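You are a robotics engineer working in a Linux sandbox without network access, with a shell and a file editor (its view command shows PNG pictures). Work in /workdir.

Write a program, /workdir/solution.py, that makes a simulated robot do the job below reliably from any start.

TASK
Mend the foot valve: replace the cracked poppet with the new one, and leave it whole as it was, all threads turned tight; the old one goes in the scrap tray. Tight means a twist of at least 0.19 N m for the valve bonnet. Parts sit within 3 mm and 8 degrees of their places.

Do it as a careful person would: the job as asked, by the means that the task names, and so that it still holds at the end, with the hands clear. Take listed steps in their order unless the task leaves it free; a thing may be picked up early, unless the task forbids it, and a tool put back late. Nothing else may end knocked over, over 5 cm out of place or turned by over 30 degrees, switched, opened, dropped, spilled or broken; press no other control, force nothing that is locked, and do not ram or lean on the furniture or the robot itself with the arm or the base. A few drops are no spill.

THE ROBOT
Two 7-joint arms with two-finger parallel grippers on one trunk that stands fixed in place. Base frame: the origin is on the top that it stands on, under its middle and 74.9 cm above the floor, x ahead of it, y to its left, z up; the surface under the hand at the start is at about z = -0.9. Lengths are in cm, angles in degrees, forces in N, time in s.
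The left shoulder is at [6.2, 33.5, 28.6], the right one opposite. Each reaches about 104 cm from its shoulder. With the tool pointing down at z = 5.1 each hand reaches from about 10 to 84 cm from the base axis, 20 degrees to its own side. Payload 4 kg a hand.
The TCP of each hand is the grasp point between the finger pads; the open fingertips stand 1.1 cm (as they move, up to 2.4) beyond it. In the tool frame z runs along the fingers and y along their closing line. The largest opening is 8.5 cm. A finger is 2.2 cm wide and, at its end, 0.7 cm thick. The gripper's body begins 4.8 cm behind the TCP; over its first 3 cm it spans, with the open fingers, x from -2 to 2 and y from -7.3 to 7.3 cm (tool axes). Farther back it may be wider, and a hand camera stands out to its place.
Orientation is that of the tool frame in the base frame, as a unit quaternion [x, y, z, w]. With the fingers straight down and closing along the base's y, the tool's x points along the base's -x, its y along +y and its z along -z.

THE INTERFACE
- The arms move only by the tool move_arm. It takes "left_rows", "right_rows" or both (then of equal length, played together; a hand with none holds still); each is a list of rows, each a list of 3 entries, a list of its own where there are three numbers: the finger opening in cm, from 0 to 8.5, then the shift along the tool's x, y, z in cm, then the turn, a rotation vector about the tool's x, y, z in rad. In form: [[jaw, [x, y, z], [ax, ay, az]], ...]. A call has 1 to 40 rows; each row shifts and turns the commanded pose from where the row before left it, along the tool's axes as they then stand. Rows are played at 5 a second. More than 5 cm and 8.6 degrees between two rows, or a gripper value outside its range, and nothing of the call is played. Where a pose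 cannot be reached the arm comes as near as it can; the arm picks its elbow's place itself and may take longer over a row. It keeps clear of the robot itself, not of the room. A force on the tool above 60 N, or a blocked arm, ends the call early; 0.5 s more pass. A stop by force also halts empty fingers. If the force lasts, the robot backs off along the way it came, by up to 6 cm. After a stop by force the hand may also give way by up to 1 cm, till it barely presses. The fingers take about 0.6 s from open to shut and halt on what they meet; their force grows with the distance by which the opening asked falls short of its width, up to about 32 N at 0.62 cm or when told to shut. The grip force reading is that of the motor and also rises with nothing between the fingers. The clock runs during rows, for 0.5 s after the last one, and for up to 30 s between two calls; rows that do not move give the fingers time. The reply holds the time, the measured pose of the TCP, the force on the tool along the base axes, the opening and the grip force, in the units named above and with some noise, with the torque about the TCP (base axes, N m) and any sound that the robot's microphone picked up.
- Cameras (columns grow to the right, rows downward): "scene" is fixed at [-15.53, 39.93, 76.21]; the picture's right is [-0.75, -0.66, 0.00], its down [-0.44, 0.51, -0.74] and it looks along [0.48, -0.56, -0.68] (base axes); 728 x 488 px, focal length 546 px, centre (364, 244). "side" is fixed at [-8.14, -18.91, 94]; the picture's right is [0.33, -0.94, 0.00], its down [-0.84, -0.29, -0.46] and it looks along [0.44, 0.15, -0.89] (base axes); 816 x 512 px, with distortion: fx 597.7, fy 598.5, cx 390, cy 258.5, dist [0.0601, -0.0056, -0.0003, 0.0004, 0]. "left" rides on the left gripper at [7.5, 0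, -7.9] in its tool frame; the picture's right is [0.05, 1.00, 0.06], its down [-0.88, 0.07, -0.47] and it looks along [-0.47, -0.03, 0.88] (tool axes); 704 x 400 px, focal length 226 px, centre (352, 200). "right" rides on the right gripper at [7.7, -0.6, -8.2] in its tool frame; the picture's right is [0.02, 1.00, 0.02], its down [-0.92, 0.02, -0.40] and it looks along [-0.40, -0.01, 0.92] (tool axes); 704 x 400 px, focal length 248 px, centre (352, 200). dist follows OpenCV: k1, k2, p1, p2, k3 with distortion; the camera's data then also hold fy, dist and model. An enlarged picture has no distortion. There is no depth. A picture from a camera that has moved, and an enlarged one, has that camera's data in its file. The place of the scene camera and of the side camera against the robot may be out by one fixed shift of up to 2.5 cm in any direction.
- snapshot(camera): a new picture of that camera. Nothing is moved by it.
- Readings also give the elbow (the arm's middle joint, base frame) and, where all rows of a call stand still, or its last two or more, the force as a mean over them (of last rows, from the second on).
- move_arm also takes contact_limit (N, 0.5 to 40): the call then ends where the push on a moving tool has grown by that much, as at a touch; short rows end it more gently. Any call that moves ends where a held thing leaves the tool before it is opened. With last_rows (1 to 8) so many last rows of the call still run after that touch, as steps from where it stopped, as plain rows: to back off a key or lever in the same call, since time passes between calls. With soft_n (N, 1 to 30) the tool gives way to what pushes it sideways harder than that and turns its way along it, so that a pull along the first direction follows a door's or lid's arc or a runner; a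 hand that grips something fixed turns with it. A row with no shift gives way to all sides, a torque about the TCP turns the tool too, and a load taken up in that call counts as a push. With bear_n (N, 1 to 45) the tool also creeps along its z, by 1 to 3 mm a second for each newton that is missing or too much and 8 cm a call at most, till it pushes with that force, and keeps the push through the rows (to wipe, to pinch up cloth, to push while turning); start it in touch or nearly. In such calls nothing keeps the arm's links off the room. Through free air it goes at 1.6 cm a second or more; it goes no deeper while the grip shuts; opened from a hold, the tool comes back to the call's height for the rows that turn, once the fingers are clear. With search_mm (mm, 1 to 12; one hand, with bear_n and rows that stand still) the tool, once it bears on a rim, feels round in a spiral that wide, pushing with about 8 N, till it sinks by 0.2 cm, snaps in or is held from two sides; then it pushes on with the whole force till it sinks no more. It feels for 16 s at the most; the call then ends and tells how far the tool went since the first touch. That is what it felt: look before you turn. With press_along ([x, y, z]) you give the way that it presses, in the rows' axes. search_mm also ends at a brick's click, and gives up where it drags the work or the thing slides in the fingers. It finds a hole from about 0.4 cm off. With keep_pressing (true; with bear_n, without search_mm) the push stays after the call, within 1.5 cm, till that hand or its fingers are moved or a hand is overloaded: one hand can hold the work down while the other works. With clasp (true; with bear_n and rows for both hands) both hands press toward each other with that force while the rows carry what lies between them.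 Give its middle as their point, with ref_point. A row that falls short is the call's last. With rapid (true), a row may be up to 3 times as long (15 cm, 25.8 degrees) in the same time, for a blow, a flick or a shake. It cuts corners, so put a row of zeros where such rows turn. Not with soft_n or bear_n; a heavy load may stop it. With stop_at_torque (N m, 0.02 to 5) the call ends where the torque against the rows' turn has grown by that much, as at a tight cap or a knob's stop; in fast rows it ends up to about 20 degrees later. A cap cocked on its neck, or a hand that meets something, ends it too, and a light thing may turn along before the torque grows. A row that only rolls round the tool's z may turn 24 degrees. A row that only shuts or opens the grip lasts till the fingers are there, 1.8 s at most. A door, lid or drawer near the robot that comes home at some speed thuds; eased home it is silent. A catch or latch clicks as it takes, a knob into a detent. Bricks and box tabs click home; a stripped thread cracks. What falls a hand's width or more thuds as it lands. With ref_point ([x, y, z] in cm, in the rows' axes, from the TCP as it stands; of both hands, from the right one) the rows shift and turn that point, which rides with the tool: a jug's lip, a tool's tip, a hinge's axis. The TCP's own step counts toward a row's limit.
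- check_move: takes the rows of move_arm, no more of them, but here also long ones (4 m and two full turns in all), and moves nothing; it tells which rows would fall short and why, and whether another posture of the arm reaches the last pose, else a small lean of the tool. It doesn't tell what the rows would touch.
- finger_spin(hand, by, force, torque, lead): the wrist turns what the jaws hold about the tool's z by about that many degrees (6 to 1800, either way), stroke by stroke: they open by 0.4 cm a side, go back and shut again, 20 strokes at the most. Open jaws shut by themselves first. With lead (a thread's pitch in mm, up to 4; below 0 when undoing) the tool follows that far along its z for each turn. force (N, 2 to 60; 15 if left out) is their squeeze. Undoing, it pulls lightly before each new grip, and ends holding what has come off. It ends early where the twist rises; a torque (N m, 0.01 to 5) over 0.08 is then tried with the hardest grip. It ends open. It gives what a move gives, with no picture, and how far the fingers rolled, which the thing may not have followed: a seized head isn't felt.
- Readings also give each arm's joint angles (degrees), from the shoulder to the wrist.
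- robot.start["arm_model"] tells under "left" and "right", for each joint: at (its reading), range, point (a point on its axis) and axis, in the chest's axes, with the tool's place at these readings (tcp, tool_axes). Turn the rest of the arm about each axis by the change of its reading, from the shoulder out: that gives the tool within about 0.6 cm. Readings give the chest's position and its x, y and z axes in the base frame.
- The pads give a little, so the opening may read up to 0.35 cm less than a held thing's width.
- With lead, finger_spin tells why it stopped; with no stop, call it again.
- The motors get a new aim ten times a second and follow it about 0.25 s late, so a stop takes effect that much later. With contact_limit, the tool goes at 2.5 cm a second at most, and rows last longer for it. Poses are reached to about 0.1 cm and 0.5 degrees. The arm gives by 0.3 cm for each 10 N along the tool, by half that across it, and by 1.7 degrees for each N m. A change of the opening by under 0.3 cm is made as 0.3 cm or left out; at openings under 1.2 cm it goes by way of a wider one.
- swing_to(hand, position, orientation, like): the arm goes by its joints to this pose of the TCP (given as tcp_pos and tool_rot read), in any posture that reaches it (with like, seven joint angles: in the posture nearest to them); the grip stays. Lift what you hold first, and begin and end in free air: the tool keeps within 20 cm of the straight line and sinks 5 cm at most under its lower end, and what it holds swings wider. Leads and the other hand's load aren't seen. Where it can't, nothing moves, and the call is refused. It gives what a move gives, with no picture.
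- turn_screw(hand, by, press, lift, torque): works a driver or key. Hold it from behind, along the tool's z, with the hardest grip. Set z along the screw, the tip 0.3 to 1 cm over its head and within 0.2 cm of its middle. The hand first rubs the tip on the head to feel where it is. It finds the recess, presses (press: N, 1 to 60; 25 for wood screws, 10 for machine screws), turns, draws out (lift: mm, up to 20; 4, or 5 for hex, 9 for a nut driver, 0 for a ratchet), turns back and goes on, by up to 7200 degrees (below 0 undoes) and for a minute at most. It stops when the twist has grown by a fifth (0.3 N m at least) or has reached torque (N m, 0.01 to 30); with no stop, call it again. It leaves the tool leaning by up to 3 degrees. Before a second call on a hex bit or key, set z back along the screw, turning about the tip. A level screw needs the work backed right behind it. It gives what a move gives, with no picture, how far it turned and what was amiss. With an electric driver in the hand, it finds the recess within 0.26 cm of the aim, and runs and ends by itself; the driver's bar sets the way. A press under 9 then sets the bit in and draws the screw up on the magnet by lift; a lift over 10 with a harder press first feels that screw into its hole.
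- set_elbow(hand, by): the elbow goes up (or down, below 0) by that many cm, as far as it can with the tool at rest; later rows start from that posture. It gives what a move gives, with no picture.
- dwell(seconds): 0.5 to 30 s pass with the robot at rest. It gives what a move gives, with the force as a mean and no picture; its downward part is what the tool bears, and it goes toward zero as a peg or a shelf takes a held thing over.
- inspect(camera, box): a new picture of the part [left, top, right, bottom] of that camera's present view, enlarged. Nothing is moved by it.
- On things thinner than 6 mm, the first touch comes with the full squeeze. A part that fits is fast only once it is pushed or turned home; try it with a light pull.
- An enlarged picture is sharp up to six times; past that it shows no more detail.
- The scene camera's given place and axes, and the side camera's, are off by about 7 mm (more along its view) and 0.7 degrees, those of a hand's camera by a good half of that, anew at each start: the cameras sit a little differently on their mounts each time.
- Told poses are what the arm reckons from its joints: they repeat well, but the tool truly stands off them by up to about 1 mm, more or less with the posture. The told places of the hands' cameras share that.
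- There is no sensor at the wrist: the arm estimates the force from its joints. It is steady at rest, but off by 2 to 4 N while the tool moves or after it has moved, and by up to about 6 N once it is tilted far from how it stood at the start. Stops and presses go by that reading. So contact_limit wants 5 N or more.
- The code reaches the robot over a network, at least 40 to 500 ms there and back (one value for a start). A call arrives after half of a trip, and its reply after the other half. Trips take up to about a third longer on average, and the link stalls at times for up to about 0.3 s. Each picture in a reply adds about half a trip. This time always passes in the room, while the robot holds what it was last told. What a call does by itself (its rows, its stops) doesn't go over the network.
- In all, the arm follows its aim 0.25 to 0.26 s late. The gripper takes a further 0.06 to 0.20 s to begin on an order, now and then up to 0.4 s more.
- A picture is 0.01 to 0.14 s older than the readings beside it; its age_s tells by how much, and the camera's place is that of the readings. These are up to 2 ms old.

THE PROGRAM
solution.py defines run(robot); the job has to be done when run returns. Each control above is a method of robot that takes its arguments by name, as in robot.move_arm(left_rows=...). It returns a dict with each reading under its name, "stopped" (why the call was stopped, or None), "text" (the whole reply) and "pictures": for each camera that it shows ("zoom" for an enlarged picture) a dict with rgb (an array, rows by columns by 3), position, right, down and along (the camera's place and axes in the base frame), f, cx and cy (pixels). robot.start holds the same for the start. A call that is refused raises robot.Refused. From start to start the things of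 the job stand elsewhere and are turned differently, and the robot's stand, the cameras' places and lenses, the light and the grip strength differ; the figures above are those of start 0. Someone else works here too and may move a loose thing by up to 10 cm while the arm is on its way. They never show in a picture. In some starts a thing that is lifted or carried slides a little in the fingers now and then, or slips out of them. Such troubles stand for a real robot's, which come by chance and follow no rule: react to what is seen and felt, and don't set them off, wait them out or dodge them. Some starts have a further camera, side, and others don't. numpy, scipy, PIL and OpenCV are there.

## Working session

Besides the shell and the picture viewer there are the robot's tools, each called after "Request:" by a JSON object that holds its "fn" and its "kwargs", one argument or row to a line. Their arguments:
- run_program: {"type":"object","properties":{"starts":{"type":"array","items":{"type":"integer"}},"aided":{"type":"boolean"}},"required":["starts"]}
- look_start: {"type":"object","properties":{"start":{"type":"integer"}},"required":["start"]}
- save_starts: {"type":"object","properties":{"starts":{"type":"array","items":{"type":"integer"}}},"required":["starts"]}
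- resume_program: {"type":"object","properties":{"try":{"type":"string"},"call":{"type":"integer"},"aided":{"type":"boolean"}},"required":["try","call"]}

Start 0 reads:
time_s: 0.0
left_tcp_pos: [45.38, 7.32, 38.47]
left_tool_rot: [0.0, 1.0, 0.0, 0.0]
left_contact_force: [0.0, 0.0, 0.0]
left_moment: [0.0, 0.0, 0.0]
left_opening: 8.52
left_gripper_force: 0.1
left_joint angles: [24.8, 22.6, -13.6, 64.6, 5.2, 93.4, 142.9]
left_elbow: [20.81, 26.81, 67.5]
right_tcp_pos: [44.79, -30.78, 38.13]
right_tool_rot: [0.0, 1.0, 0.0, 0.0]
right_contact_force: [0.0, 0.0, 0.0]
right_moment: [0.0, 0.0, 0.0]
right_opening: 8.52
right_gripper_force: 0.1
right_joint angles: [-46.7, 29.7, -84.6, 79.9, 29.7, 96.1, 146.4]
right_elbow: [19.13, -48.49, 65.41]
chest position: [0.0, -0.0, 28.58]
chest axes: [[1.0, 0.0003, 0.0], [-0.0003, 1.0, 0.0], [0.0, 0.0, 1.0]]
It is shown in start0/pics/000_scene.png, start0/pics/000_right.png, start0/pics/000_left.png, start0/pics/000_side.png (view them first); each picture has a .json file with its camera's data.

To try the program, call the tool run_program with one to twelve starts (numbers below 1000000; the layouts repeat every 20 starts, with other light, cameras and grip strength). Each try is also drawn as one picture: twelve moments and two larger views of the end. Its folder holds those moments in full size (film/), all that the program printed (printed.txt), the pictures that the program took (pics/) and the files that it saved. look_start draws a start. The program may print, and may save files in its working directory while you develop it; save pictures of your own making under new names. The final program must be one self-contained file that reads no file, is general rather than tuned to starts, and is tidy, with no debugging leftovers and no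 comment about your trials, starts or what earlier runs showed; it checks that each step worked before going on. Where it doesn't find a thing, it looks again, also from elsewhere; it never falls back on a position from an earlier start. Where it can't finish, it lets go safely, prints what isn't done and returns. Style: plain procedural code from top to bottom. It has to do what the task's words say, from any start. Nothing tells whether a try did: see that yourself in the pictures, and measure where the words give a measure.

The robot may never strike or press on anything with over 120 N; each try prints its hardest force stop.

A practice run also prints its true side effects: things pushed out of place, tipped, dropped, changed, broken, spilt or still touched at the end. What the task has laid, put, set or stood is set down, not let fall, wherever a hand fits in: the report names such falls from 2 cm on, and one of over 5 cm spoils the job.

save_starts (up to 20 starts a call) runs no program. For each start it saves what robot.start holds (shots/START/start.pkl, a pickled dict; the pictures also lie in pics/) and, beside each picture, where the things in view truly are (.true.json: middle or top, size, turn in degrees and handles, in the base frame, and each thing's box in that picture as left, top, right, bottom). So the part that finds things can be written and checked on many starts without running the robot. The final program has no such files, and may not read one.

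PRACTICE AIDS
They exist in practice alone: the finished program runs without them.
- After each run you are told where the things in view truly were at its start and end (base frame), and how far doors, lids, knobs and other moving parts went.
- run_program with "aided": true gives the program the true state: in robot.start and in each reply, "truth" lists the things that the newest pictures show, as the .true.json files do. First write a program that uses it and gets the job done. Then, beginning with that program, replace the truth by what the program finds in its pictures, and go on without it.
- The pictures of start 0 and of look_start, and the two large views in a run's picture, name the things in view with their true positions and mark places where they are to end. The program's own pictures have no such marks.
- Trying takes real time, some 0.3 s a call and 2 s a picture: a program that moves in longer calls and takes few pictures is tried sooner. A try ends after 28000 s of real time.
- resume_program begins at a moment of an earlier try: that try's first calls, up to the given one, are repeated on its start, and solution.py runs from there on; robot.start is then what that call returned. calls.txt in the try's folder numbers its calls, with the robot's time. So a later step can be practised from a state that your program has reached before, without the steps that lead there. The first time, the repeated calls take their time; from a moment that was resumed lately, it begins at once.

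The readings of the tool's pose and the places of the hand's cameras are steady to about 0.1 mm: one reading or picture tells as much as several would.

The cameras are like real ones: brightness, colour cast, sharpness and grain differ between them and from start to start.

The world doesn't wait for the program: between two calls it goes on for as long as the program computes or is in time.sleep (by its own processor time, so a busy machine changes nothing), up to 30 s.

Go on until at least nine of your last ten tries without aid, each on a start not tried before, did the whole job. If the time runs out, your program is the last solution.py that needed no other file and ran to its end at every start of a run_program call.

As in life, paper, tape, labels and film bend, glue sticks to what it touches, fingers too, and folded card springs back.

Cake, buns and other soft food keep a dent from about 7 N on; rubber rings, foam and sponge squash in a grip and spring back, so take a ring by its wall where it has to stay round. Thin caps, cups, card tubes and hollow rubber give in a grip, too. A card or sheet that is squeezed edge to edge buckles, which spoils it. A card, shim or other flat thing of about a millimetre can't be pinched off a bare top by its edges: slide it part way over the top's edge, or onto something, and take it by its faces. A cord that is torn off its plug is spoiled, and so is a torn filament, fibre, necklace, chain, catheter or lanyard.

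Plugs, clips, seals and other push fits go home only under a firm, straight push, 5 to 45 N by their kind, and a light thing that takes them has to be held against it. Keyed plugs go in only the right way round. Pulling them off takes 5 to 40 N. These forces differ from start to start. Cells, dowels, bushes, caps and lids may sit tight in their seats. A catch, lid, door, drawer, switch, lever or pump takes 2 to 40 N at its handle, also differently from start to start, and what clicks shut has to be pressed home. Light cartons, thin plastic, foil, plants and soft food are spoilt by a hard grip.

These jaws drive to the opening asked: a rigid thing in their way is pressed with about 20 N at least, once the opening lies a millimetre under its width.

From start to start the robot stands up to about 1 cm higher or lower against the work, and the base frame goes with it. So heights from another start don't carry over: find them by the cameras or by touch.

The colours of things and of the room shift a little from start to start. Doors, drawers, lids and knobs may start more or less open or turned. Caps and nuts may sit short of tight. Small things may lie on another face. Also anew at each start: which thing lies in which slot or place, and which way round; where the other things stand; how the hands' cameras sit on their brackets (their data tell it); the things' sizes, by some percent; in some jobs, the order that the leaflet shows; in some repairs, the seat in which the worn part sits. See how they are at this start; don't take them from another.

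```bash
cd /workdir; ls -laR . | head -60; cat start0/pics/*.json; nproc; free -g; python3 -V
```

```text
.:
total 16
drwxr-xr-x  4 agent agent 4096 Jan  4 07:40 .
drwxr-xr-x 22 root  root  4096 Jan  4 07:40 ..
drwxr-xr-x  2 agent agent 4096 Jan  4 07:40 pics
drwxr-xr-x  3 agent agent 4096 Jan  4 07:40 start0

./pics:
total 8
drwxr-xr-x 2 agent agent 4096 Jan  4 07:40 .
drwxr-xr-x 4 agent agent 4096 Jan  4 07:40 ..

./start0:
total 12
drwxr-xr-x 3 agent agent 4096 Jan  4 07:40 .
drwxr-xr-x 4 agent agent 4096 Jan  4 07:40 ..
drwxr-xr-x 2 agent agent 4096 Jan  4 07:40 pics

./start0/pics:
total 1924
drwxr-xr-x 2 agent agent   4096 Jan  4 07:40 .
drwxr-xr-x 3 agent agent   4096 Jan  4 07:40 ..
-rw-r--r-- 1 agent agent    193 Jan  1  1970 000_left.json
-rw-r--r-- 1 agent agent 414202 Jan  1  1970 000_left.png
-rw-r--r-- 1 agent agent    198 Jan  1  1970 000_right.json
-rw-r--r-- 1 agent agent 399500 Jan  1  1970 000_right.png
-rw-r--r-- 1 agent agent    197 Jan  1  1970 000_scene.json
-rw-r--r-- 1 agent agent 563427 Jan  1  1970 000_scene.png
-rw-r--r-- 1 agent agent    272 Jan  1  1970 000_side.json
-rw-r--r-- 1 agent agent 559954 Jan  1  1970 000_side.png
{"position": [37.83, 7.3, 46.42], "right": [-0.0461, 0.997, -0.0617], "down": [0.8809, 0.0697, 0.4683], "along": [0.4712, -0.0328, -0.8814], "f": 226.4, "cx": 352.0, "cy": 200.0, "age_s": 0.03}{"position": [37.07, -31.44, 46.34], "right": [-0.0156, 0.9997, -0.0183], "down": [0.9167, 0.0216, 0.3991], "along": [0.3994, -0.0106, -0.9167], "f": 247.8, "cx": 352.0, "cy": 200.0, "age_s": 0.044}{"position": [-15.53, 39.93, 76.21], "right": [-0.7545, -0.6563, 0.0], "down": [-0.4439, 0.5103, -0.7366], "along": [0.4834, -0.5557, -0.6764], "f": 546.1, "cx": 364.0, "cy": 244.0, "age_s": 0.018}{"position": [-8.14, -18.91, 94.0], "right":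 [0.3318, -0.9433, 0.0], "down": [-0.8355, -0.2939, -0.4643], "along": [0.438, 0.154, -0.8857], "f": 597.7, "cx": 390.0, "cy": 258.5, "fy": 598.5, "dist": [0.0601, -0.0056, -0.0003, 0.0004, 0], "model": "radial", "age_s": 0.018}2
               total        used        free      shared  buff/cache   available
Mem:               3           0           3           0           0           3
Swap:              0           0           0
Python 3.13.15
```

View /workdir/start0/pics/000_scene.png

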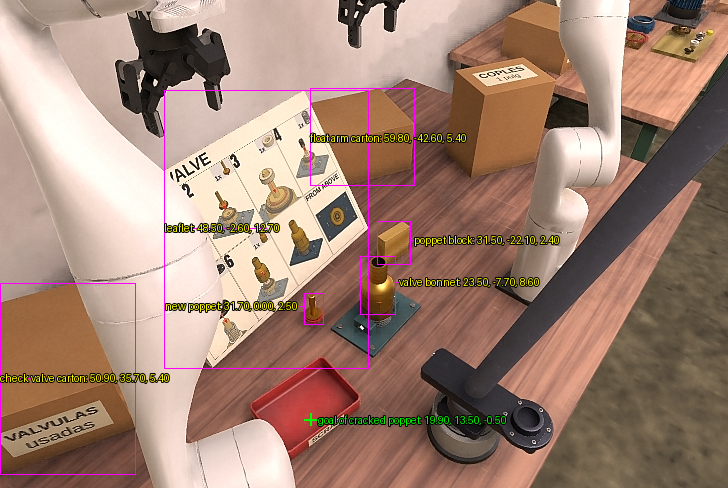

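View /workdir/start0/pics/000_right.png

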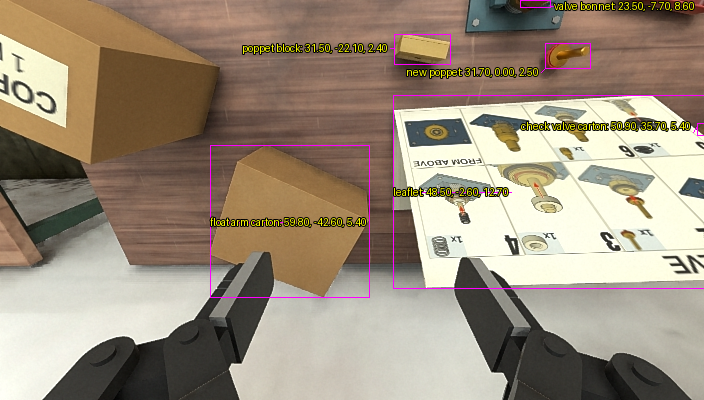

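View /workdir/start0/pics/000_left.png

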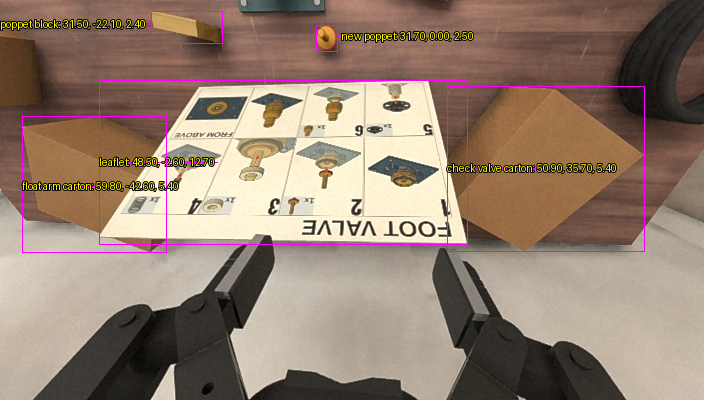

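View /workdir/start0/pics/000_side.png

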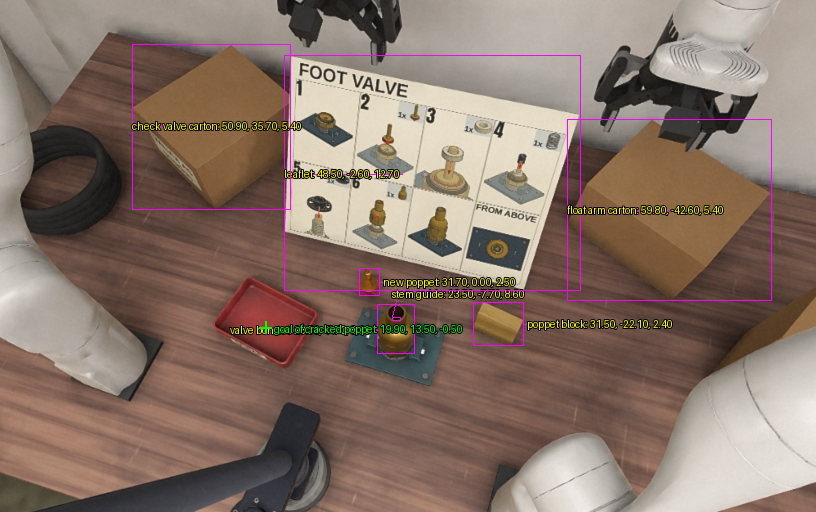

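Request:
{"fn": "save_starts", "kwargs": {
  "starts": [0,1,2,3,4,5,6,7,8,9]
}}

```text
shots/0: start.pkl, pics/000_scene.true.json, pics/000_right.true.json, pics/000_left.true.json, pics/000_side.true.json
shots/1: start.pkl, pics/000_scene.true.json, pics/000_right.true.json, pics/000_left.true.json, pics/000_side.true.json
shots/2: start.pkl, pics/000_scene.true.json, pics/000_right.true.json, pics/000_left.true.json, pics/000_side.true.json
shots/3: start.pkl, pics/000_scene.true.json, pics/000_right.true.json, pics/000_left.true.json, pics/000_side.true.json
shots/4: start.pkl, pics/000_scene.true.json, pics/000_right.true.json, pics/000_left.true.json, pics/000_side.true.json
shots/5: start.pkl, pics/000_scene.true.json, pics/000_right.true.json, pics/000_left.true.json, pics/000_side.true.json
shots/6: start.pkl, pics/000_scene.true.json, pics/000_right.true.json, pics/000_left.true.json, pics/000_side.true.json
shots/7: start.pkl, pics/000_scene.true.json, pics/000_right.true.json, pics/000_left.true.json, pics/000_side.true.json
shots/8: start.pkl, pics/000_scene.true.json, pics/000_right.true.json, pics/000_left.true.json, pics/000_side.true.json
shots/9: start.pkl, pics/000_scene.true.json, pics/000_right.true.json, pics/000_left.true.json, pics/000_side.true.json
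```

```bash
cd /workdir; ls shots/0/pics; for f in shots/0/pics/*.true.json; do echo $f; cat $f; echo; done; python3 -c "
import pickle
d=pickle.load(open('shots/0/start.pkl','rb'))
for k,v in d.items():
    if k=='pictures':
        for c,p in v.items(): print(c,{a:(b if a!='rgb' else b.shape) for a,b in p.items()})
    else: print(k,repr(v))
"
```

```text
000_left.json
000_left.png
000_left.true.json
000_right.json
000_right.png
000_right.true.json
000_scene.json
000_scene.png
000_scene.true.json
000_side.json
000_side.png
000_side.true.json
shots/0/pics/000_left.true.json
{"time_s": 0.0, "things": [{"name": "new poppet", "centre": [31.7, 0.0, 2.5], "size": [3.4, 3.4, 6.9], "yaw": 153.0, "tilt": 0, "foot_top_z": [-0.9, 6.0], "box": [316, 25, 337, 51]}, {"name": "stem guide", "centre": [23.5, -7.7, 8.6], "size": [4.1, 4.1, 1.3], "yaw": -87.0, "tilt": 0, "foot_top_z": [8.0, 9.3]}, {"name": "valve bonnet", "centre": [23.5, -7.7, 8.6], "size": [5.6, 5.6, 9.7], "yaw": -87.0, "tilt": 0, "foot_top_z": [3.8, 13.5]}, {"name": "scrap tray", "top": [19.9, 13.5, -0.5], "size": [13.5, 9.7], "yaw": -99.0}, {"name": "leaflet", "centre": [48.5, -2.6, 12.7], "size": [43.2, 19.8, 27.3], "yaw": -86.0, "tilt": 0, "foot_top_z": [-0.9, 26.4], "box": [99, 80, 467, 244]}, {"name": "float arm carton", "centre": [59.8, -42.6, 5.4], "size": [18.3, 21.5, 12.5], "yaw": -25.0, "tilt": 0, "foot_top_z": [-0.9, 11.6], "box": [22, 116, 166, 252]}, {"name": "poppet block", "centre": [31.5, -22.1, 2.4], "size": [6.7, 6.7, 2.1], "yaw": -97.0, "tilt": 90, "foot_top_z": [-0.9, 5.8], "box": [151, 11, 222, 43]}, {"name": "check valve carton", "centre": [50.9, 35.7, 5.4], "size": [18.3, 21.5, 12.5], "yaw": -116.0, "tilt": 0, "foot_top_z": [-0.9, 11.6], "box": [447, 86, 644, 251]}]}
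shots/0/pics/000_right.true.json
{"time_s": 0.0, "things": [{"name": "new poppet", "centre": [31.7, 0.0, 2.5], "size": [3.4, 3.4, 6.9], "yaw": 153.0, "tilt": 0, "foot_top_z": [-0.9, 6.0], "box": [545, 43, 590, 68]}, {"name": "stem guide", "centre": [23.5, -7.7, 8.6], "size": [4.1, 4.1, 1.3], "yaw": -87.0, "tilt": 0, "foot_top_z": [8.0, 9.3]}, {"name": "valve bonnet", "centre": [23.5, -7.7, 8.6], "size": [5.6, 5.6, 9.7], "yaw": -87.0, "tilt": 0, "foot_top_z": [3.8, 13.5], "box": [520, 0, 550, 7]}, {"name": "scrap tray", "top": [19.9, 13.5, -0.5], "size": [13.5, 9.7], "yaw": -99.0}, {"name": "leaflet", "centre": [48.5, -2.6, 12.7], "size": [43.2, 19.8, 27.3], "yaw": -86.0, "tilt": 0, "foot_top_z": [-0.9, 26.4], "box": [393, 95, 704, 288]}, {"name": "float arm carton", "centre": [59.8, -42.6, 5.4], "size": [18.3, 21.5, 12.5], "yaw": -25.0, "tilt": 0, "foot_top_z": [-0.9, 11.6], "box": [210, 145, 369, 297]}, {"name": "poppet block", "centre": [31.5, -22.1, 2.4], "size": [6.7, 6.7, 2.1], "yaw": -97.0, "tilt": 90, "foot_top_z": [-0.9, 5.8], "box": [394, 34, 450, 64]}, {"name": "check valve carton", "centre": [50.9, 35.7, 5.4], "size": [18.3, 21.5, 12.5], "yaw": -116.0, "tilt": 0, "foot_top_z": [-0.9, 11.6], "box": [697, 123, 704, 135]}]}
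shots/0/pics/000_scene.true.json
{"time_s": 0.0, "things": [{"name": "new poppet", "centre": [31.7, 0.0, 2.5], "size": [3.4, 3.4, 6.9], "yaw": 153.0, "tilt": 0, "foot_top_z": [-0.9, 6.0], "box": [304, 293, 323, 324]}, {"name": "stem guide", "centre": [23.5, -7.7, 8.6], "size": [4.1, 4.1, 1.3], "yaw": -87.0, "tilt": 0, "foot_top_z": [8.0, 9.3]}, {"name": "valve bonnet", "centre": [23.5, -7.7, 8.6], "size": [5.6, 5.6, 9.7], "yaw": -87.0, "tilt": 0, "foot_top_z": [3.8, 13.5], "box": [360, 256, 395, 314]}, {"name": "scrap tray", "top": [19.9, 13.5, -0.5], "size": [13.5, 9.7], "yaw": -99.0}, {"name": "leaflet", "centre": [48.5, -2.6, 12.7], "size": [43.2, 19.8, 27.3], "yaw": -86.0, "tilt": 0, "foot_top_z": [-0.9, 26.4], "box": [164, 90, 368, 368]}, {"name": "float arm carton", "centre": [59.8, -42.6, 5.4], "size": [18.3, 21.5, 12.5], "yaw": -25.0, "tilt": 0, "foot_top_z": [-0.9, 11.6], "box": [310, 88, 414, 185]}, {"name": "poppet block", "centre": [31.5, -22.1, 2.4], "size": [6.7, 6.7, 2.1], "yaw": -97.0, "tilt": 90, "foot_top_z": [-0.9, 5.8], "box": [377, 221, 410, 264]}, {"name": "check valve carton", "centre": [50.9, 35.7, 5.4], "size": [18.3, 21.5, 12.5], "yaw": -116.0, "tilt": 0, "foot_top_z": [-0.9, 11.6], "box": [0, 283, 135, 474]}]}
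shots/0/pics/000_side.true.json
{"time_s": 0.0, "things": [{"name": "new poppet", "centre": [31.7, 0.0, 2.5], "size": [3.4, 3.4, 6.9], "yaw": 153.0, "tilt": 0, "foot_top_z": [-0.9, 6.0], "box": [359, 268, 379, 295]}, {"name": "stem guide", "centre": [23.5, -7.7, 8.6], "size": [4.1, 4.1, 1.3], "yaw": -87.0, "tilt": 0, "foot_top_z": [8.0, 9.3], "box": [392, 317, 400, 320]}, {"name": "valve bonnet", "centre": [23.5, -7.7, 8.6], "size": [5.6, 5.6, 9.7], "yaw": -87.0, "tilt": 0, "foot_top_z": [3.8, 13.5], "box": [377, 304, 414, 353]}, {"name": "scrap tray", "top": [19.9, 13.5, -0.5], "size": [13.5, 9.7], "yaw": -99.0}, {"name": "leaflet", "centre": [48.5, -2.6, 12.7], "size": [43.2, 19.8, 27.3], "yaw": -86.0, "tilt": 0, "foot_top_z": [-0.9, 26.4], "box": [284, 55, 580, 290]}, {"name": "float arm carton", "centre": [59.8, -42.6, 5.4], "size": [18.3, 21.5, 12.5], "yaw": -25.0, "tilt": 0, "foot_top_z": [-0.9, 11.6], "box": [567, 119, 771, 300]}, {"name": "poppet block", "centre": [31.5, -22.1, 2.4], "size": [6.7, 6.7, 2.1], "yaw": -97.0, "tilt": 90, "foot_top_z": [-0.9, 5.8], "box": [473, 302, 523, 345]}, {"name": "check valve carton", "centre": [50.9, 35.7, 5.4], "size": [18.3, 21.5, 12.5], "yaw": -116.0, "tilt": 0, "foot_top_z": [-0.9, 11.6], "box": [132, 44, 290, 209]}]}
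stopped None
text 'time_s: 0.0\nleft_tcp_pos: [45.38, 7.32, 38.47]\nleft_tool_rot: [0.0, 1.0, 0.0, 0.0]\nleft_contact_force: [0.0, 0.0, 0.0]\nleft_moment: [0.0, 0.0, 0.0]\nleft_opening: 8.52\nleft_gripper_force: 0.1\nleft_joint angles: [24.8, 22.6, -13.6, 64.6, 5.2, 93.4, 142.9]\nleft_elbow: [20.81, 26.81, 67.5]\nright_tcp_pos: [44.79, -30.78, 38.13]\nright_tool_rot: [0.0, 1.0, 0.0, 0.0]\nright_contact_force: [0.0, 0.0, 0.0]\nright_moment: [0.0, 0.0, 0.0]\nright_opening: 8.52\nright_gripper_force: 0.1\nright_joint angles: [-46.7, 29.7, -84.6, 79.9, 29.7, 96.1, 146.4]\nright_elbow: [19.13, -48.49, 65.41]\nchest position: [0.0, -0.0, 28.58]\nchest axes: [[1.0, 0.0003, 0.0], [-0.0003, 1.0, 0.0], [0.0, 0.0, 1.0]]'
time_s 0.0
left_tcp_pos [45.38, 7.32, 38.47]
left_tool_rot [0.0, 1.0, 0.0, 0.0]
left_contact_force [0.0, 0.0, 0.0]
left_moment [0.0, 0.0, 0.0]
left_opening 8.52
left_gripper_force 0.1
left_joint angles [24.8, 22.6, -13.6, 64.6, 5.2, 93.4, 142.9]
left_elbow [20.81, 26.81, 67.5]
right_tcp_pos [44.79, -30.78, 38.13]
right_tool_rot [0.0, 1.0, 0.0, 0.0]
right_contact_force [0.0, 0.0, 0.0]
right_moment [0.0, 0.0, 0.0]
right_opening 8.52
right_gripper_force 0.1
right_joint angles [-46.7, 29.7, -84.6, 79.9, 29.7, 96.1, 146.4]
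right_elbow [19.13, -48.49, 65.41]
chest position [0.0, -0.0, 28.58]
chest axes [[1.0, 0.0003, 0.0], [-0.0003, 1.0, 0.0], [0.0, 0.0, 1.0]]
scene {'position': array([-15.53,  39.93,  76.21]), 'right': array([-0.7545, -0.6563,  0.    ]), 'down': array([-0.4439,  0.5103, -0.7366]), 'along': array([ 0.4834, -0.5557, -0.6764]), 'f': 546.1, 'cx': 364.0, 'cy': 244.0, 'age_s': 0.018, 'rgb': (488, 728, 3)}
right {'position': array([ 37.07, -31.44,  46.34]), 'right': array([-0.0156,  0.9997, -0.0183]), 'down': array([0.9167, 0.0216, 0.3991]), 'along': array([ 0.3994, -0.0106, -0.9167]), 'f': 247.8, 'cx': 352.0, 'cy': 200.0, 'age_s': 0.044, 'rgb': (400, 704, 3)}
left {'position': array([37.83,  7.3 , 46.42]), 'right': array([-0.0461,  0.997 , -0.0617]), 'down': array([0.8809, 0.0697, 0.4683]), 'along': array([ 0.4712, -0.0328, -0.8814]), 'f': 226.4, 'cx': 352.0, 'cy': 200.0, 'age_s': 0.03, 'rgb': (400, 704, 3)}
side {'position': array([ -8.14, -18.91,  94.  ]), 'right': array([ 0.3318, -0.9433,  0.    ]), 'down': array([-0.8355, -0.2939, -0.4643]), 'along': array([ 0.438 ,  0.154 , -0.8857]), 'f': 597.7, 'cx': 390.0, 'cy': 258.5, 'fy': 598.5, 'dist': array([ 0.0601, -0.0056, -0.0003,  0.0004,  0.    ]), 'model': 'radial', 'age_s': 0.018, 'rgb': (512, 816, 3)}
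arm_model {'left': {'at': [24.82, 22.58, -13.59, 64.57, 5.16, 93.38, 142.88], 'range': [[-175.0, 175.0], [-126.0, 126.0], [-175.0, 175.0], [2.0, 145.0], [-175.0, 175.0], [-117.0, 117.0], [-175.0, 175.0]], 'point': [[6.0, 33.0, -12.83], [6.23, 33.49, 0.0], [13.82, 30.68, 19.43], [20.77, 26.78, 38.91], [36.98, 13.72, 40.21], [45.4, 7.33, 40.84], [45.39, 7.31, 24.09]], 'axis': [[0.0, 0.0, -1.0], [0.4198, 0.9076, 0.0], [0.3485, -0.1612, 0.9234], [0.605, 0.7911, -0.0903], [0.7962, -0.6022, 0.0594], [0.6032, 0.7976, -0.0005], [0.0001, -0.0007, -1.0]], 'slides': [False, False, False, False, False, False, False], 'tcp': [45.4, 7.3, 9.89], 'tool_axes': [[-1.0, -0.0004, -0.0001], [-0.0003, 1.0, -0.0007], [0.0001, -0.0007, -1.0]]}, 'right': {'at': [-46.72, 29.73, -84.58, 79.89, 29.74, 96.1, 146.44], 'range': [[-175.0, 175.0], [-126.0, 126.0], [-175.0, 175.0], [2.0, 145.0], [-175.0, 175.0], [-117.0, 117.0], [-175.0, 175.0]], 'point': [[6.0, -33.0, -12.83], [5.61, -33.37, 0.0], [12.3, -41.4, 18.27], [19.11, -48.55, 36.86], [36.05, -36.65, 39.39], [44.82, -30.82, 40.51], [44.81, -30.8, 23.77]], 'axis': [[0.0, 0.0, 1.0], [0.7281, 0.6855, 0.0], [-0.3399, 0.361, -0.8684], [-0.5239, 0.6942, 0.4937], [-0.8286, -0.5497, -0.1063], [-0.5528, 0.8333, 0.0004], [0.0001, -0.0004, 1.0]], 'slides': [False, False, False, False, False, False, False], 'tcp': [44.8, -30.79, 9.56], 'tool_axes': [[-1.0, 0.0, 0.0001], [0.0, 1.0, 0.0004], [-0.0001, 0.0004, -1.0]]}}
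```

Request:
{"fn": "save_starts", "kwargs": {
  "starts": [10,11,12,13,14,15,16,17,18,19]
}}

```text
shots/10: start.pkl, 
shots/11: start.pkl, pics/000_scene.true.json, pics/000_right.true.json, pics/000_left.true.json, pics/000_side.true.json
shots/12: start.pkl, pics/000_scene.true.json, pics/000_right.true.json, pics/000_left.true.json, pics/000_side.true.json
shots/13: start.pkl, pics/000_scene.true.json, pics/000_right.true.json, pics/000_left.true.json, pics/000_side.true.json
shots/14: start.pkl, pics/000_scene.true.json, pics/000_right.true.json, pics/000_left.true.json, pics/000_side.true.json
shots/15: start.pkl, pics/000_scene.true.json, pics/000_right.true.json, pics/000_left.true.json, pics/000_side.true.json
shots/16: start.pkl, 
shots/17: start.pkl, 
shots/18: start.pkl, pics/000_scene.true.json, pics/000_right.true.json, pics/000_left.true.json, pics/000_side.true.json
shots/19: start.pkl, pics/000_scene.true.json, pics/000_right.true.json, pics/000_left.true.json, pics/000_side.true.json
```

```bash
cd /workdir; python3 -c "
import pickle,json,glob
from PIL import Image
import numpy as np
ims=[]
for s in range(20):
    d=pickle.load(open(f'shots/{s}/start.pkl','rb'))
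    t=json.load(open(f'shots/{s}/pics/000_scene.true.json'))
    print(s, list(d['pictures']), d['left_tcp_pos'], d['right_tcp_pos'], d['chest position'], d['arm_model']['left']['point'][1],d['arm_model']['right']['point'][1])
    for c,p in d['pictures'].items(): print('     ',c,p['position'],p['f'],p['rgb'].shape,p.get('dist'),p.get('model'))
    for x in t['things']:
        print('    ',x['name'],x.get('centre',x.get('top')),x['size'],x['yaw'],x.get('tilt'),x.get('foot_top_z'))
    ims.append(Image.fromarray(d['pictures']['scene']['rgb']).resize((728,488)))
for k in range(0,20,4):
    m=Image.new('RGB',(728*2,488*2))
    for i in range(4): m.paste(ims[k+i],((i%2)*728,(i//2)*488))
    m.save(f'/tmp/scenes{k}.png')
"
```

```text
0 ['scene', 'right', 'left', 'side'] [45.38, 7.32, 38.47] [44.79, -30.78, 38.13] [0.0, -0.0, 28.58] [6.23, 33.49, 0.0] [5.61, -33.37, 0.0]
      scene [-15.53  39.93  76.21] 546.1 (488, 728, 3) None None
      right [ 37.07 -31.44  46.34] 247.8 (400, 704, 3) None None
      left [37.83  7.3  46.42] 226.4 (400, 704, 3) None None
      side [ -8.14 -18.91  94.  ] 597.7 (512, 816, 3) [ 0.0601 -0.0056 -0.0003  0.0004  0.    ] radial
     new poppet [31.7, 0.0, 2.5] [3.4, 3.4, 6.9] 153.0 0 [-0.9, 6.0]
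     stem guide [23.5, -7.7, 8.6] [4.1, 4.1, 1.3] -87.0 0 [8.0, 9.3]
     valve bonnet [23.5, -7.7, 8.6] [5.6, 5.6, 9.7] -87.0 0 [3.8, 13.5]
     scrap tray [19.9, 13.5, -0.5] [13.5, 9.7] -99.0 None None
     leaflet [48.5, -2.6, 12.7] [43.2, 19.8, 27.3] -86.0 0 [-0.9, 26.4]
     float arm carton [59.8, -42.6, 5.4] [18.3, 21.5, 12.5] -25.0 0 [-0.9, 11.6]
     poppet block [31.5, -22.1, 2.4] [6.7, 6.7, 2.1] -97.0 90 [-0.9, 5.8]
     check valve carton [50.9, 35.7, 5.4] [18.3, 21.5, 12.5] -116.0 0 [-0.9, 11.6]
1 ['scene', 'right', 'left', 'side'] [33.06, 17.97, 39.85] [35.09, -13.47, 42.06] [-0.01, -0.0, 28.56] [6.22, 33.49, 0.0] [6.29, -33.46, 0.0]
      scene [-19.04 -39.49  72.58] 590.1 (488, 728, 3) None None
      right [ 27.28 -14.    49.93] 265.5 (400, 704, 3) None None
      left [24.81 18.47 48.12] 276.5 (400, 704, 3) None None
      side [18.31  9.49 96.78] 608.3 (512, 816, 3) [ 0.0775 -0.0204 -0.002   0.0002  0.    ] radial
     new poppet [18.4, -15.2, 3.2] [3.6, 3.6, 7.1] 137.0 0 [-0.4, 6.7]
     stem guide [25.3, 2.3, 9.5] [4.2, 4.2, 1.4] -86.0 0 [8.8, 10.2]
     valve bonnet [25.3, 2.3, 9.5] [5.8, 5.8, 10.1] -86.0 0 [4.4, 14.5]
     cracked poppet [25.3, 2.3, 6.7] [3.6, 3.6, 7.1] -86.0 0 [3.2, 10.3]
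     scrap tray [21.9, 19.3, 0.0] [14.9, 10.3] -100.0 None None
     leaflet [47.1, 6.3, 12.4] [40.6, 18.6, 25.7] -89.0 0 [-0.4, 25.3]
     scrap tray [21.9, 19.3, 1.1] [15.5, 10.9, 3.0] -100.0 0 [-0.4, 2.6]
     poppet block [29.8, -12.5, 0.7] [6.9, 6.9, 2.2] -99.0 0 [-0.4, 1.8]
2 ['scene', 'right', 'left', 'side'] [41.04, 51.25, 28.41] [37.27, 5.19, 30.36] [-0.0, 0.0, 28.57] [5.99, 33.54, 0.0] [6.42, -33.34, 0.0]
      scene [-13.67 -26.93  81.72] 670.4 (488, 728, 3) None None
      right [28.72  4.63 38.42] 260.8 (400, 704, 3) None None
      left [32.52 51.51 36.72] 257.2 (400, 704, 3) None None
      side [ 34.34  22.85 100.39] 702.1 (512, 816, 3) [ 0.0279 -0.0121 -0.001   0.0014  0.    ] radial
     new poppet [19.4, 12.0, 4.0] [3.5, 3.5, 7.0] 83.0 0 [0.5, 7.5]
     stem guide [22.9, 6.6, 9.4] [4.2, 4.2, 1.4] -89.0 0 [8.7, 10.1]
     valve bonnet [22.9, 6.6, 9.4] [5.7, 5.7, 9.9] -89.0 0 [4.5, 14.3]
     cracked poppet [22.9, 6.6, 6.7] [3.5, 3.5, 7.0] -89.0 0 [3.2, 10.2]
     scrap tray [18.6, 32.2, 0.1] [13.9, 10.0] -90.0 None None
     check valve carton [47.4, 42.6, 10.2] [18.2, 20.9, 12.9] -147.0 90 [-0.3, 20.6]
     leaflet [48.6, 0.6, 13.0] [42.2, 19.3, 26.6] -89.0 0 [-0.3, 26.3]
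     suction hose coil [31.0, 67.8, 3.6] [20.7, 20.7, 7.7] -54.0 0 [-0.3, 7.4]
     poppet block [20.4, -13.1, 0.8] [6.8, 6.8, 2.1] -88.0 0 [-0.3, 1.8]
     scrap tray [18.6, 32.2, 1.2] [14.4, 10.6, 3.0] -90.0 0 [-0.3, 2.7]
3 ['scene', 'right', 'left', 'side'] [36.62, 8.63, 35.53] [36.04, -28.55, 36.89] [0.02, 0.0, 28.58] [6.23, 33.49, 0.0] [6.46, -32.73, 0.0]
      scene [ -6.55 -48.23  78.25] 670.4 (488, 728, 3) None None
      right [ 28.52 -28.84  44.64] 242.8 (400, 704, 3) None None
      left [28.27  9.03 43.36] 266.9 (400, 704, 3) None None
      side [12.91  4.39 96.71] 501.6 (512, 816, 3) [ 0.0127 -0.0005  0.0003 -0.0008  0.    ] radial
     new poppet [20.2, -11.1, 3.4] [3.5, 3.5, 7.0] 72.0 0 [-0.1, 6.9]
     stem guide [29.0, -8.7, 9.6] [4.2, 4.2, 1.4] -96.0 0 [9.0, 10.3]
     valve bonnet [29.0, -8.7, 9.7] [5.7, 5.7, 9.9] -96.0 0 [4.7, 14.6]
     scrap tray [22.1, 10.0, 0.3] [14.0, 10.6] -95.0 None None
     poppet block [34.3, -33.7, 1.0] [6.8, 6.8, 2.1] -121.0 0 [-0.1, 2.0]
     scrap tray [22.1, 10.0, 1.4] [14.6, 11.2, 3.1] -95.0 0 [-0.1, 3.0]
     leaflet [56.7, -14.8, 12.3] [39.3, 18.0, 24.8] -92.0 0 [-0.1, 24.7]
     float arm carton [55.2, -54.5, 6.1] [19.1, 22.3, 12.3] -62.0 0 [-0.1, 12.2]
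4 ['scene', 'right', 'left', 'side'] [45.58, 5.97, 38.08] [36.93, -27.33, 32.71] [0.01, -0.0, 28.58] [6.24, 33.48, 0.0] [6.45, -32.7, 0.0]
      scene [-17.86 -35.55  77.37] 670.4 (488, 728, 3) None None
      right [ 28.71 -27.62  41.06] 274.6 (400, 704, 3) None None
      left [37.08  5.86 46.27] 259.4 (400, 704, 3) None None
      side [-16.32  19.54 124.13] 695.2 (512, 816, 3) [ 0.0099  0.0074 -0.001  -0.0009  0.    ] radial
     new poppet [33.1, -16.7, 2.5] [3.4, 3.4, 6.8] 139.0 0 [-0.9, 5.9]
     valve bonnet [23.9, -9.4, 8.5] [5.6, 5.6, 9.7] -93.0 0 [3.7, 13.4]
     scrap tray [23.8, 13.5, -0.5] [14.3, 11.1] -134.0 None None
     leaflet [56.1, -14.4, 11.4] [39.0, 17.9, 24.6] -102.0 0 [-0.9, 23.7]
     poppet block [19.2, -30.3, 2.4] [6.6, 6.6, 2.1] -121.0 90 [-0.9, 5.7]
     float arm carton [50.7, -54.8, 9.3] [16.9, 20.4, 12.1] -100.0 90 [-0.9, 19.5]
     check valve carton [57.4, 33.2, 7.5] [16.9, 20.4, 12.1] -63.0 90 [-0.9, 16.0]
     scrap tray [23.8, 13.5, 0.5] [14.9, 11.8, 3.0] -134.0 0 [-0.9, 2.0]
5 ['scene', 'right', 'left', 'side'] [36.82, 7.65, 42.58] [33.54, -31.48, 39.22] [-0.01, -0.0, 28.58] [6.32, 33.44, 0.0] [6.52, -32.87, 0.0]
      scene [-22.5  -30.34  81.04] 623.4 (488, 728, 3) None None
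      right [ 25.46 -31.65  47.34] 272.5 (400, 704, 3) None None
      left [29.    7.64 51.1 ] 263.2 (400, 704, 3) None None
      side [ 33.14   3.03 100.73] 632.7 (512, 816, 3) [ 0.052  -0.0154  0.0011  0.0008  0.    ] radial
     new poppet [39.5, -25.0, 3.0] [3.5, 3.5, 7.1] 159.0 0 [-0.5, 6.5]
     stem guide [27.2, -8.4, 9.3] [4.2, 4.2, 1.4] -96.0 0 [8.6, 9.9]
     valve bonnet [27.2, -8.4, 9.3] [5.8, 5.8, 10.0] -96.0 0 [4.3, 14.3]
     cracked poppet [27.2, -8.4, 6.5] [3.5, 3.5, 7.1] -96.0 0 [3.0, 10.0]
     scrap tray [20.4, 14.9, -0.2] [15.2, 10.0] -77.0 None None
     float arm carton [52.0, -49.4, 8.2] [17.5, 22.0, 12.9] 41.0 90 [-0.5, 17.0]
     poppet block [37.3, -18.6, 0.5] [6.9, 6.9, 2.2] -63.0 0 [-0.5, 1.6]
     leaflet [59.7, -6.4, 12.2] [40.4, 18.5, 25.5] -109.0 0 [-0.5, 25.0]
6 ['scene', 'right', 'left', 'side'] [36.09, 49.43, 36.92] [37.59, 1.42, 29.09] [-0.0, 0.0, 28.57] [5.92, 33.53, 0.0] [6.39, -33.37, 0.0]
      scene [ -7.92 -52.83 120.75] 670.4 (488, 728, 3) None None
      right [29.78  1.35 36.84] 274.7 (400, 704, 3) None None
      left [27.54 49.54 45.3 ] 220.3 (400, 704, 3) None None
      side [-21.16  31.27 102.92] 661.2 (512, 816, 3) [ 0.0076 -0.0036 -0.0007 -0.0007  0.    ] radial
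     new poppet [4.6, 10.6, 2.8] [3.4, 3.4, 6.8] 45.0 0 [-0.6, 6.1]
     valve bonnet [14.3, 4.2, 8.8] [5.5, 5.5, 9.6] -87.0 0 [4.0, 13.5]
     scrap tray [28.0, 24.5, -0.2] [14.5, 10.5] -92.0 None None
     leaflet [48.0, 4.5, 11.7] [39.0, 17.9, 24.6] -78.0 0 [-0.6, 24.0]
     check valve carton [46.0, 45.4, 5.3] [18.4, 22.8, 11.8] -116.0 0 [-0.6, 11.2]
     poppet block [21.4, -12.9, 0.4] [6.6, 6.6, 2.1] -123.0 0 [-0.6, 1.4]
     scrap tray [28.0, 24.5, 0.9] [15.1, 11.1, 3.1] -92.0 0 [-0.6, 2.4]
     float arm carton [45.1, -32.7, 5.3] [18.4, 22.8, 11.8] -104.0 0 [-0.6, 11.2]
     suction hose coil [18.3, 69.2, 3.0] [19.4, 19.4, 7.3] -62.0 180 [-0.6, 6.7]
7 ['scene', 'right', 'left', 'side'] [41.81, 19.11, 38.03] [42.87, -16.65, 32.39] [-0.01, 0.01, 28.6] [5.95, 33.53, 0.0] [5.93, -33.53, 0.0]
      scene [-23.84 -40.97  73.13] 520.5 (488, 728, 3) None None
      right [ 34.41 -16.6   40.27] 222.0 (400, 704, 3) None None
      left [33.2  19.76 46.53] 242.4 (400, 704, 3) None None
      side [ 0.1  20.89 96.25] 568.1 (512, 816, 3) [ 0.0501 -0.019  -0.0008  0.0003  0.    ] radial
     new poppet [12.8, -20.5, 2.8] [3.5, 3.5, 7.0] 47.0 0 [-0.7, 6.3]
     stem guide [20.9, 2.6, 9.0] [4.2, 4.2, 1.4] -84.0 0 [8.3, 9.7]
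     valve bonnet [20.9, 2.6, 9.0] [5.7, 5.7, 9.9] -84.0 0 [4.1, 14.0]
     scrap tray [29.4, 24.1, -0.3] [14.3, 9.7] -90.0 None None
     leaflet [53.9, 11.3, 12.5] [41.6, 19.1, 26.3] -90.0 0 [-0.7, 25.6]
     poppet block [25.6, -15.9, 0.4] [6.8, 6.8, 2.1] -99.0 0 [-0.7, 1.5]
     float arm carton [59.8, -37.8, 5.7] [18.9, 20.9, 12.7] -136.0 0 [-0.7, 12.0]
     scrap tray [29.4, 24.1, 0.9] [14.9, 10.2, 3.2] -90.0 0 [-0.7, 2.5]
     check valve carton [50.8, 45.7, 5.7] [18.9, 20.9, 12.7] -94.0 0 [-0.7, 12.0]
8 ['scene', 'right', 'left', 'side'] [54.0, 6.22, 28.24] [45.18, -43.43, 33.97] [-0.02, -0.01, 28.58] [6.15, 33.51, 0.0] [6.28, -33.46, 0.0]
      scene [-25.08  41.67 110.65] 670.4 (488, 728, 3) None None
      right [ 37.12 -43.25  41.88] 254.4 (400, 704, 3) None None
      left [45.27  6.81 36.43] 226.2 (400, 704, 3) None None
      side [ -2.04 -13.16  96.31] 579.8 (512, 816, 3) [ 0.073  -0.0071  0.001  -0.0002  0.    ] radial
     new poppet [33.4, -9.6, 2.5] [3.3, 3.3, 6.7] 78.0 0 [-0.8, 5.8]
     stem guide [24.4, -10.7, 8.4] [4.0, 4.0, 1.3] -90.0 0 [7.8, 9.1]
     valve bonnet [24.4, -10.7, 8.4] [5.5, 5.5, 9.4] -90.0 0 [3.7, 13.1]
     scrap tray [21.4, 12.3, -0.5] [14.2, 10.6] -52.0 None None
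     check valve carton [53.2, 22.7, 5.6] [17.3, 23.2, 12.9] -80.0 0 [-0.8, 12.1]
     leaflet [50.3, -14.5, 12.3] [41.6, 19.1, 26.3] -85.0 0 [-0.8, 25.4]
     float arm carton [56.2, -53.5, 5.6] [17.3, 23.2, 12.9] -115.0 0 [-0.8, 12.1]
     coupling carton [38.5, -70.1, 5.6] [17.3, 23.2, 12.9] -118.0 0 [-0.8, 12.1]
     poppet block [33.0, -19.6, 2.4] [6.5, 6.5, 2.0] -95.0 90 [-0.8, 5.6]
     scrap tray [21.4, 12.3, 0.6] [14.8, 11.2, 2.8] -52.0 0 [-0.8, 2.0]
9 ['scene', 'right', 'left', 'side'] [37.49, -3.6, 31.7] [42.28, -48.88, 37.96] [-0.02, 0.0, 28.58] [6.41, 33.35, 0.0] [6.14, -33.52, 0.0]
      scene [-11.44  32.31  73.91] 582.6 (488, 728, 3) None None
      right [ 34.03 -48.35  46.14] 227.4 (400, 704, 3) None None
      left [29.27 -3.69 40.17] 242.7 (400, 704, 3) None None
      side [ -7.91 -24.36  97.66] 601.6 (512, 816, 3) [ 0.0067 -0.0098 -0.0021  0.0006  0.    ] radial
     new poppet [23.9, -22.9, 2.9] [3.5, 3.5, 7.0] -103.0 0 [-0.6, 6.4]
     stem guide [15.2, -26.3, 9.1] [4.2, 4.2, 1.4] -94.0 0 [8.4, 9.8]
     valve bonnet [15.2, -26.3, 9.1] [5.7, 5.7, 9.9] -94.0 0 [4.2, 14.0]
     cracked poppet [15.2, -26.3, 6.4] [3.5, 3.5, 7.0] -94.0 0 [2.9, 9.9]
     scrap tray [20.2, -5.0, -0.2] [14.0, 10.1] -93.0 None None
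     check valve carton [49.4, 14.8, 5.5] [19.4, 23.5, 12.1] -152.0 0 [-0.6, 11.5]
     leaflet [46.3, -28.0, 13.0] [43.1, 19.8, 27.2] -87.0 0 [-0.6, 26.7]
     scrap tray [20.2, -5.0, 0.9] [14.6, 10.6, 3.0] -93.0 0 [-0.6, 2.4]
     float arm carton [46.4, -67.8, 5.5] [19.4, 23.5, 12.1] -104.0 0 [-0.6, 11.5]
     poppet block [26.2, -37.9, 2.8] [6.8, 6.8, 2.1] -80.0 90 [-0.6, 6.2]Traceback (most recent call last):
  File "<string>", line 8, in <module>
    t=json.load(open(f'shots/{s}/pics/000_scene.true.json'))
                ~~~~^^^^^^^^^^^^^^^^^^^^^^^^^^^^^^^^^^^^^^^
FileNotFoundError: [Errno 2] No such file or directory: 'shots/10/pics/000_scene.true.json'
```

```bash
cd /workdir; ls -R shots/10 shots/16; python3 -c "
import pickle,json,glob,os
from PIL import Image
import numpy as np
ims=[]
for s in range(20):
    d=pickle.load(open(f'shots/{s}/start.pkl','rb'))
    ims.append(Image.fromarray(d['pictures']['scene']['rgb']).resize((728,488)) if 'scene' in d['pictures'] else Image.new('RGB',(728,488)))
    if s<10: continue
    print(s, list(d['pictures']), d['left_tcp_pos'], d['right_tcp_pos'], [ (c,p['position'].tolist()) for c,p in d['pictures'].items() if c in('scene','side')])
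    if not os.path.exists(f'shots/{s}/pics/000_scene.true.json'): continue
    t=json.load(open(f'shots/{s}/pics/000_scene.true.json'))
    for x in t['things']:
        if x['name'] in ('new poppet','valve bonnet','poppet block','leaflet') or 'top' in x:
          print('    ',x['name'],x.get('centre',x.get('top')),x['size'],x['yaw'],x.get('tilt'),x.get('foot_top_z'))
for k in range(0,20,4):
    m=Image.new('RGB',(728*2,488*2))
    for i in range(4): m.paste(ims[k+i],((i%2)*728,(i//2)*488))
    m.save(f'/tmp/scenes{k}.png')
"
```

```text
shots/10:
pics
start.pkl

shots/10/pics:
000_left.json
000_left.png
000_right.json
000_right.png
000_scene.json
000_scene.png
000_side.json
000_side.png

shots/16:
pics
start.pkl

shots/16/pics:
000_left.json
000_left.png
000_right.json
000_right.png
000_scene.json
000_scene.png
000_side.json
000_side.png
10 ['scene', 'right', 'left', 'side'] [39.8, 23.07, 33.09] [45.1, -9.05, 31.02] [('scene', [-25.17, -37.4, 71.53]), ('side', [38.46, 22.38, 129.87])]
11 ['scene', 'right', 'left', 'side'] [54.21, 3.81, 33.99] [29.64, -23.16, 41.78] [('scene', [-26.68, 50.57, 100.1]), ('side', [33.38, 0.03, 95.17])]
     new poppet [33.4, -25.3, 2.7] [3.6, 3.6, 7.2] -119.0 0 [-0.9, 6.3]
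     valve bonnet [25.3, -9.5, 9.0] [5.9, 5.9, 10.1] -97.0 0 [4.0, 14.1]
     scrap tray [28.9, 12.6, -0.5] [15.2, 10.1] -74.0 None None
     leaflet [52.3, -9.8, 13.3] [44.9, 20.6, 28.4] -90.0 0 [-0.9, 27.5]
     poppet block [23.6, -25.4, 0.2] [7.0, 7.0, 2.2] -116.0 0 [-0.9, 1.3]
12 ['scene', 'right', 'left', 'side'] [45.72, 5.03, 40.56] [36.93, -27.3, 34.72] [('scene', [-26.58, -41.68, 71.46]), ('side', [4.71, 2.23, 97.11])]
     new poppet [15.9, -5.2, 3.0] [3.4, 3.4, 6.8] -90.0 0 [-0.5, 6.4]
     valve bonnet [24.7, -7.8, 9.0] [5.6, 5.6, 9.7] -89.0 0 [4.2, 13.9]
     scrap tray [13.9, 12.2, -0.1] [13.7, 10.9] -70.0 None None
     leaflet [51.1, -11.3, 13.7] [45.0, 20.6, 28.4] -101.0 0 [-0.5, 27.9]
     poppet block [32.9, -17.0, 0.6] [6.6, 6.6, 2.1] -104.0 0 [-0.5, 1.6]
13 ['scene', 'right', 'left', 'side'] [40.26, 41.66, 36.32] [37.0, 6.84, 34.27] [('scene', [-22.37, -40.51, 68.01]), ('side', [16.2, 8.83, 101.43])]
     new poppet [10.4, 2.4, 3.4] [3.5, 3.5, 7.0] 66.0 0 [-0.1, 6.9]
     valve bonnet [19.5, 8.7, 9.6] [5.7, 5.7, 9.9] -85.0 0 [4.7, 14.6]
     scrap tray [22.2, 30.2, 0.3] [15.2, 10.3] -98.0 None None
     leaflet [49.2, 9.2, 13.4] [42.7, 19.6, 26.9] -90.0 0 [-0.1, 26.9]
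     poppet block [20.3, -7.6, 3.3] [6.8, 6.8, 2.1] 89.0 90 [-0.1, 6.7]
14 ['scene', 'right', 'left', 'side'] [53.67, 8.44, 35.06] [31.48, -20.48, 38.97] [('scene', [-22.26, 49.34, 72.61]), ('side', [-0.19, -0.13, 101.62])]
     new poppet [12.4, -26.7, 2.7] [3.5, 3.5, 7.0] -165.0 0 [-0.8, 6.2]
     valve bonnet [25.4, -3.8, 8.9] [5.7, 5.7, 9.9] -94.0 0 [4.0, 13.9]
     scrap tray [27.6, 20.4, -0.3] [13.3, 11.1] -100.0 None None
     leaflet [50.6, -2.2, 12.5] [41.9, 19.2, 26.5] -89.0 0 [-0.8, 25.7]
     poppet block [19.8, -18.5, 0.3] [6.8, 6.8, 2.1] -75.0 0 [-0.8, 1.4]
15 ['scene', 'right', 'left', 'side'] [37.37, -4.13, 34.23] [36.47, -51.01, 32.88] [('scene', [-22.85, 35.91, 68.05]), ('side', [-11.64, -27.83, 95.61])]
     new poppet [17.9, -6.3, 3.5] [3.5, 3.5, 7.0] -144.0 0 [0.0, 7.0]
     valve bonnet [18.2, -13.2, 9.0] [5.7, 5.7, 9.9] -84.0 0 [4.0, 13.9]
     scrap tray [20.3, 10.9, -0.4] [14.4, 9.8] -90.0 None None
     leaflet [49.5, -10.0, 13.4] [45.0, 20.6, 28.4] -91.0 0 [-0.8, 27.7]
     poppet block [22.9, -29.0, 0.3] [6.8, 6.8, 2.1] -41.0 0 [-0.8, 1.4]
16 ['scene', 'right', 'left', 'side'] [37.38, -4.57, 34.34] [35.45, -51.71, 36.42] [('scene', [-42.88, 25.43, 61.73]), ('side', [-13.43, -24.33, 98.83])]
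17 ['scene', 'right', 'left', 'side'] [44.81, 43.87, 40.22] [37.53, -2.54, 35.3] [('scene', [-4.89, -31.45, 83.23]), ('side', [-21.98, 10.77, 129.75])]
18 ['scene', 'right', 'left', 'side'] [54.02, 6.19, 36.06] [32.11, -19.56, 39.65] [('scene', [-25.96, 28.99, 84.86]), ('side', [11.23, 5.21, 139.86])]
     new poppet [11.2, -17.3, 2.7] [3.3, 3.3, 6.6] 72.0 0 [-0.6, 6.0]
     valve bonnet [26.4, -6.8, 8.6] [5.4, 5.4, 9.4] -85.0 0 [3.9, 13.3]
     scrap tray [20.0, 16.2, -0.3] [13.5, 10.6] -107.0 None None
     leaflet [57.4, -7.5, 13.4] [44.4, 20.3, 28.0] -78.0 0 [-0.6, 27.4]
     poppet block [37.4, -18.5, 0.4] [6.5, 6.5, 2.0] -173.0 0 [-0.6, 1.4]
19 ['scene', 'right', 'left', 'side'] [44.64, 10.81, 31.71] [33.24, -17.61, 37.32] [('scene', [-15.93, 42.1, 74.17]), ('side', [-20.9, 7.19, 124.03])]
     new poppet [22.5, -15.1, 2.7] [3.6, 3.6, 7.1] -39.0 0 [-0.9, 6.2]
     valve bonnet [27.2, -3.5, 9.0] [5.8, 5.8, 10.1] -85.0 0 [4.0, 14.0]
     scrap tray [19.1, 14.2, -0.5] [13.7, 9.8] -72.0 None None
     leaflet [62.7, -1.1, 13.3] [44.9, 20.6, 28.4] -85.0 0 [-0.9, 27.5]
     poppet block [46.0, -16.2, 0.2] [6.9, 6.9, 2.2] -53.0 0 [-0.9, 1.3]
```

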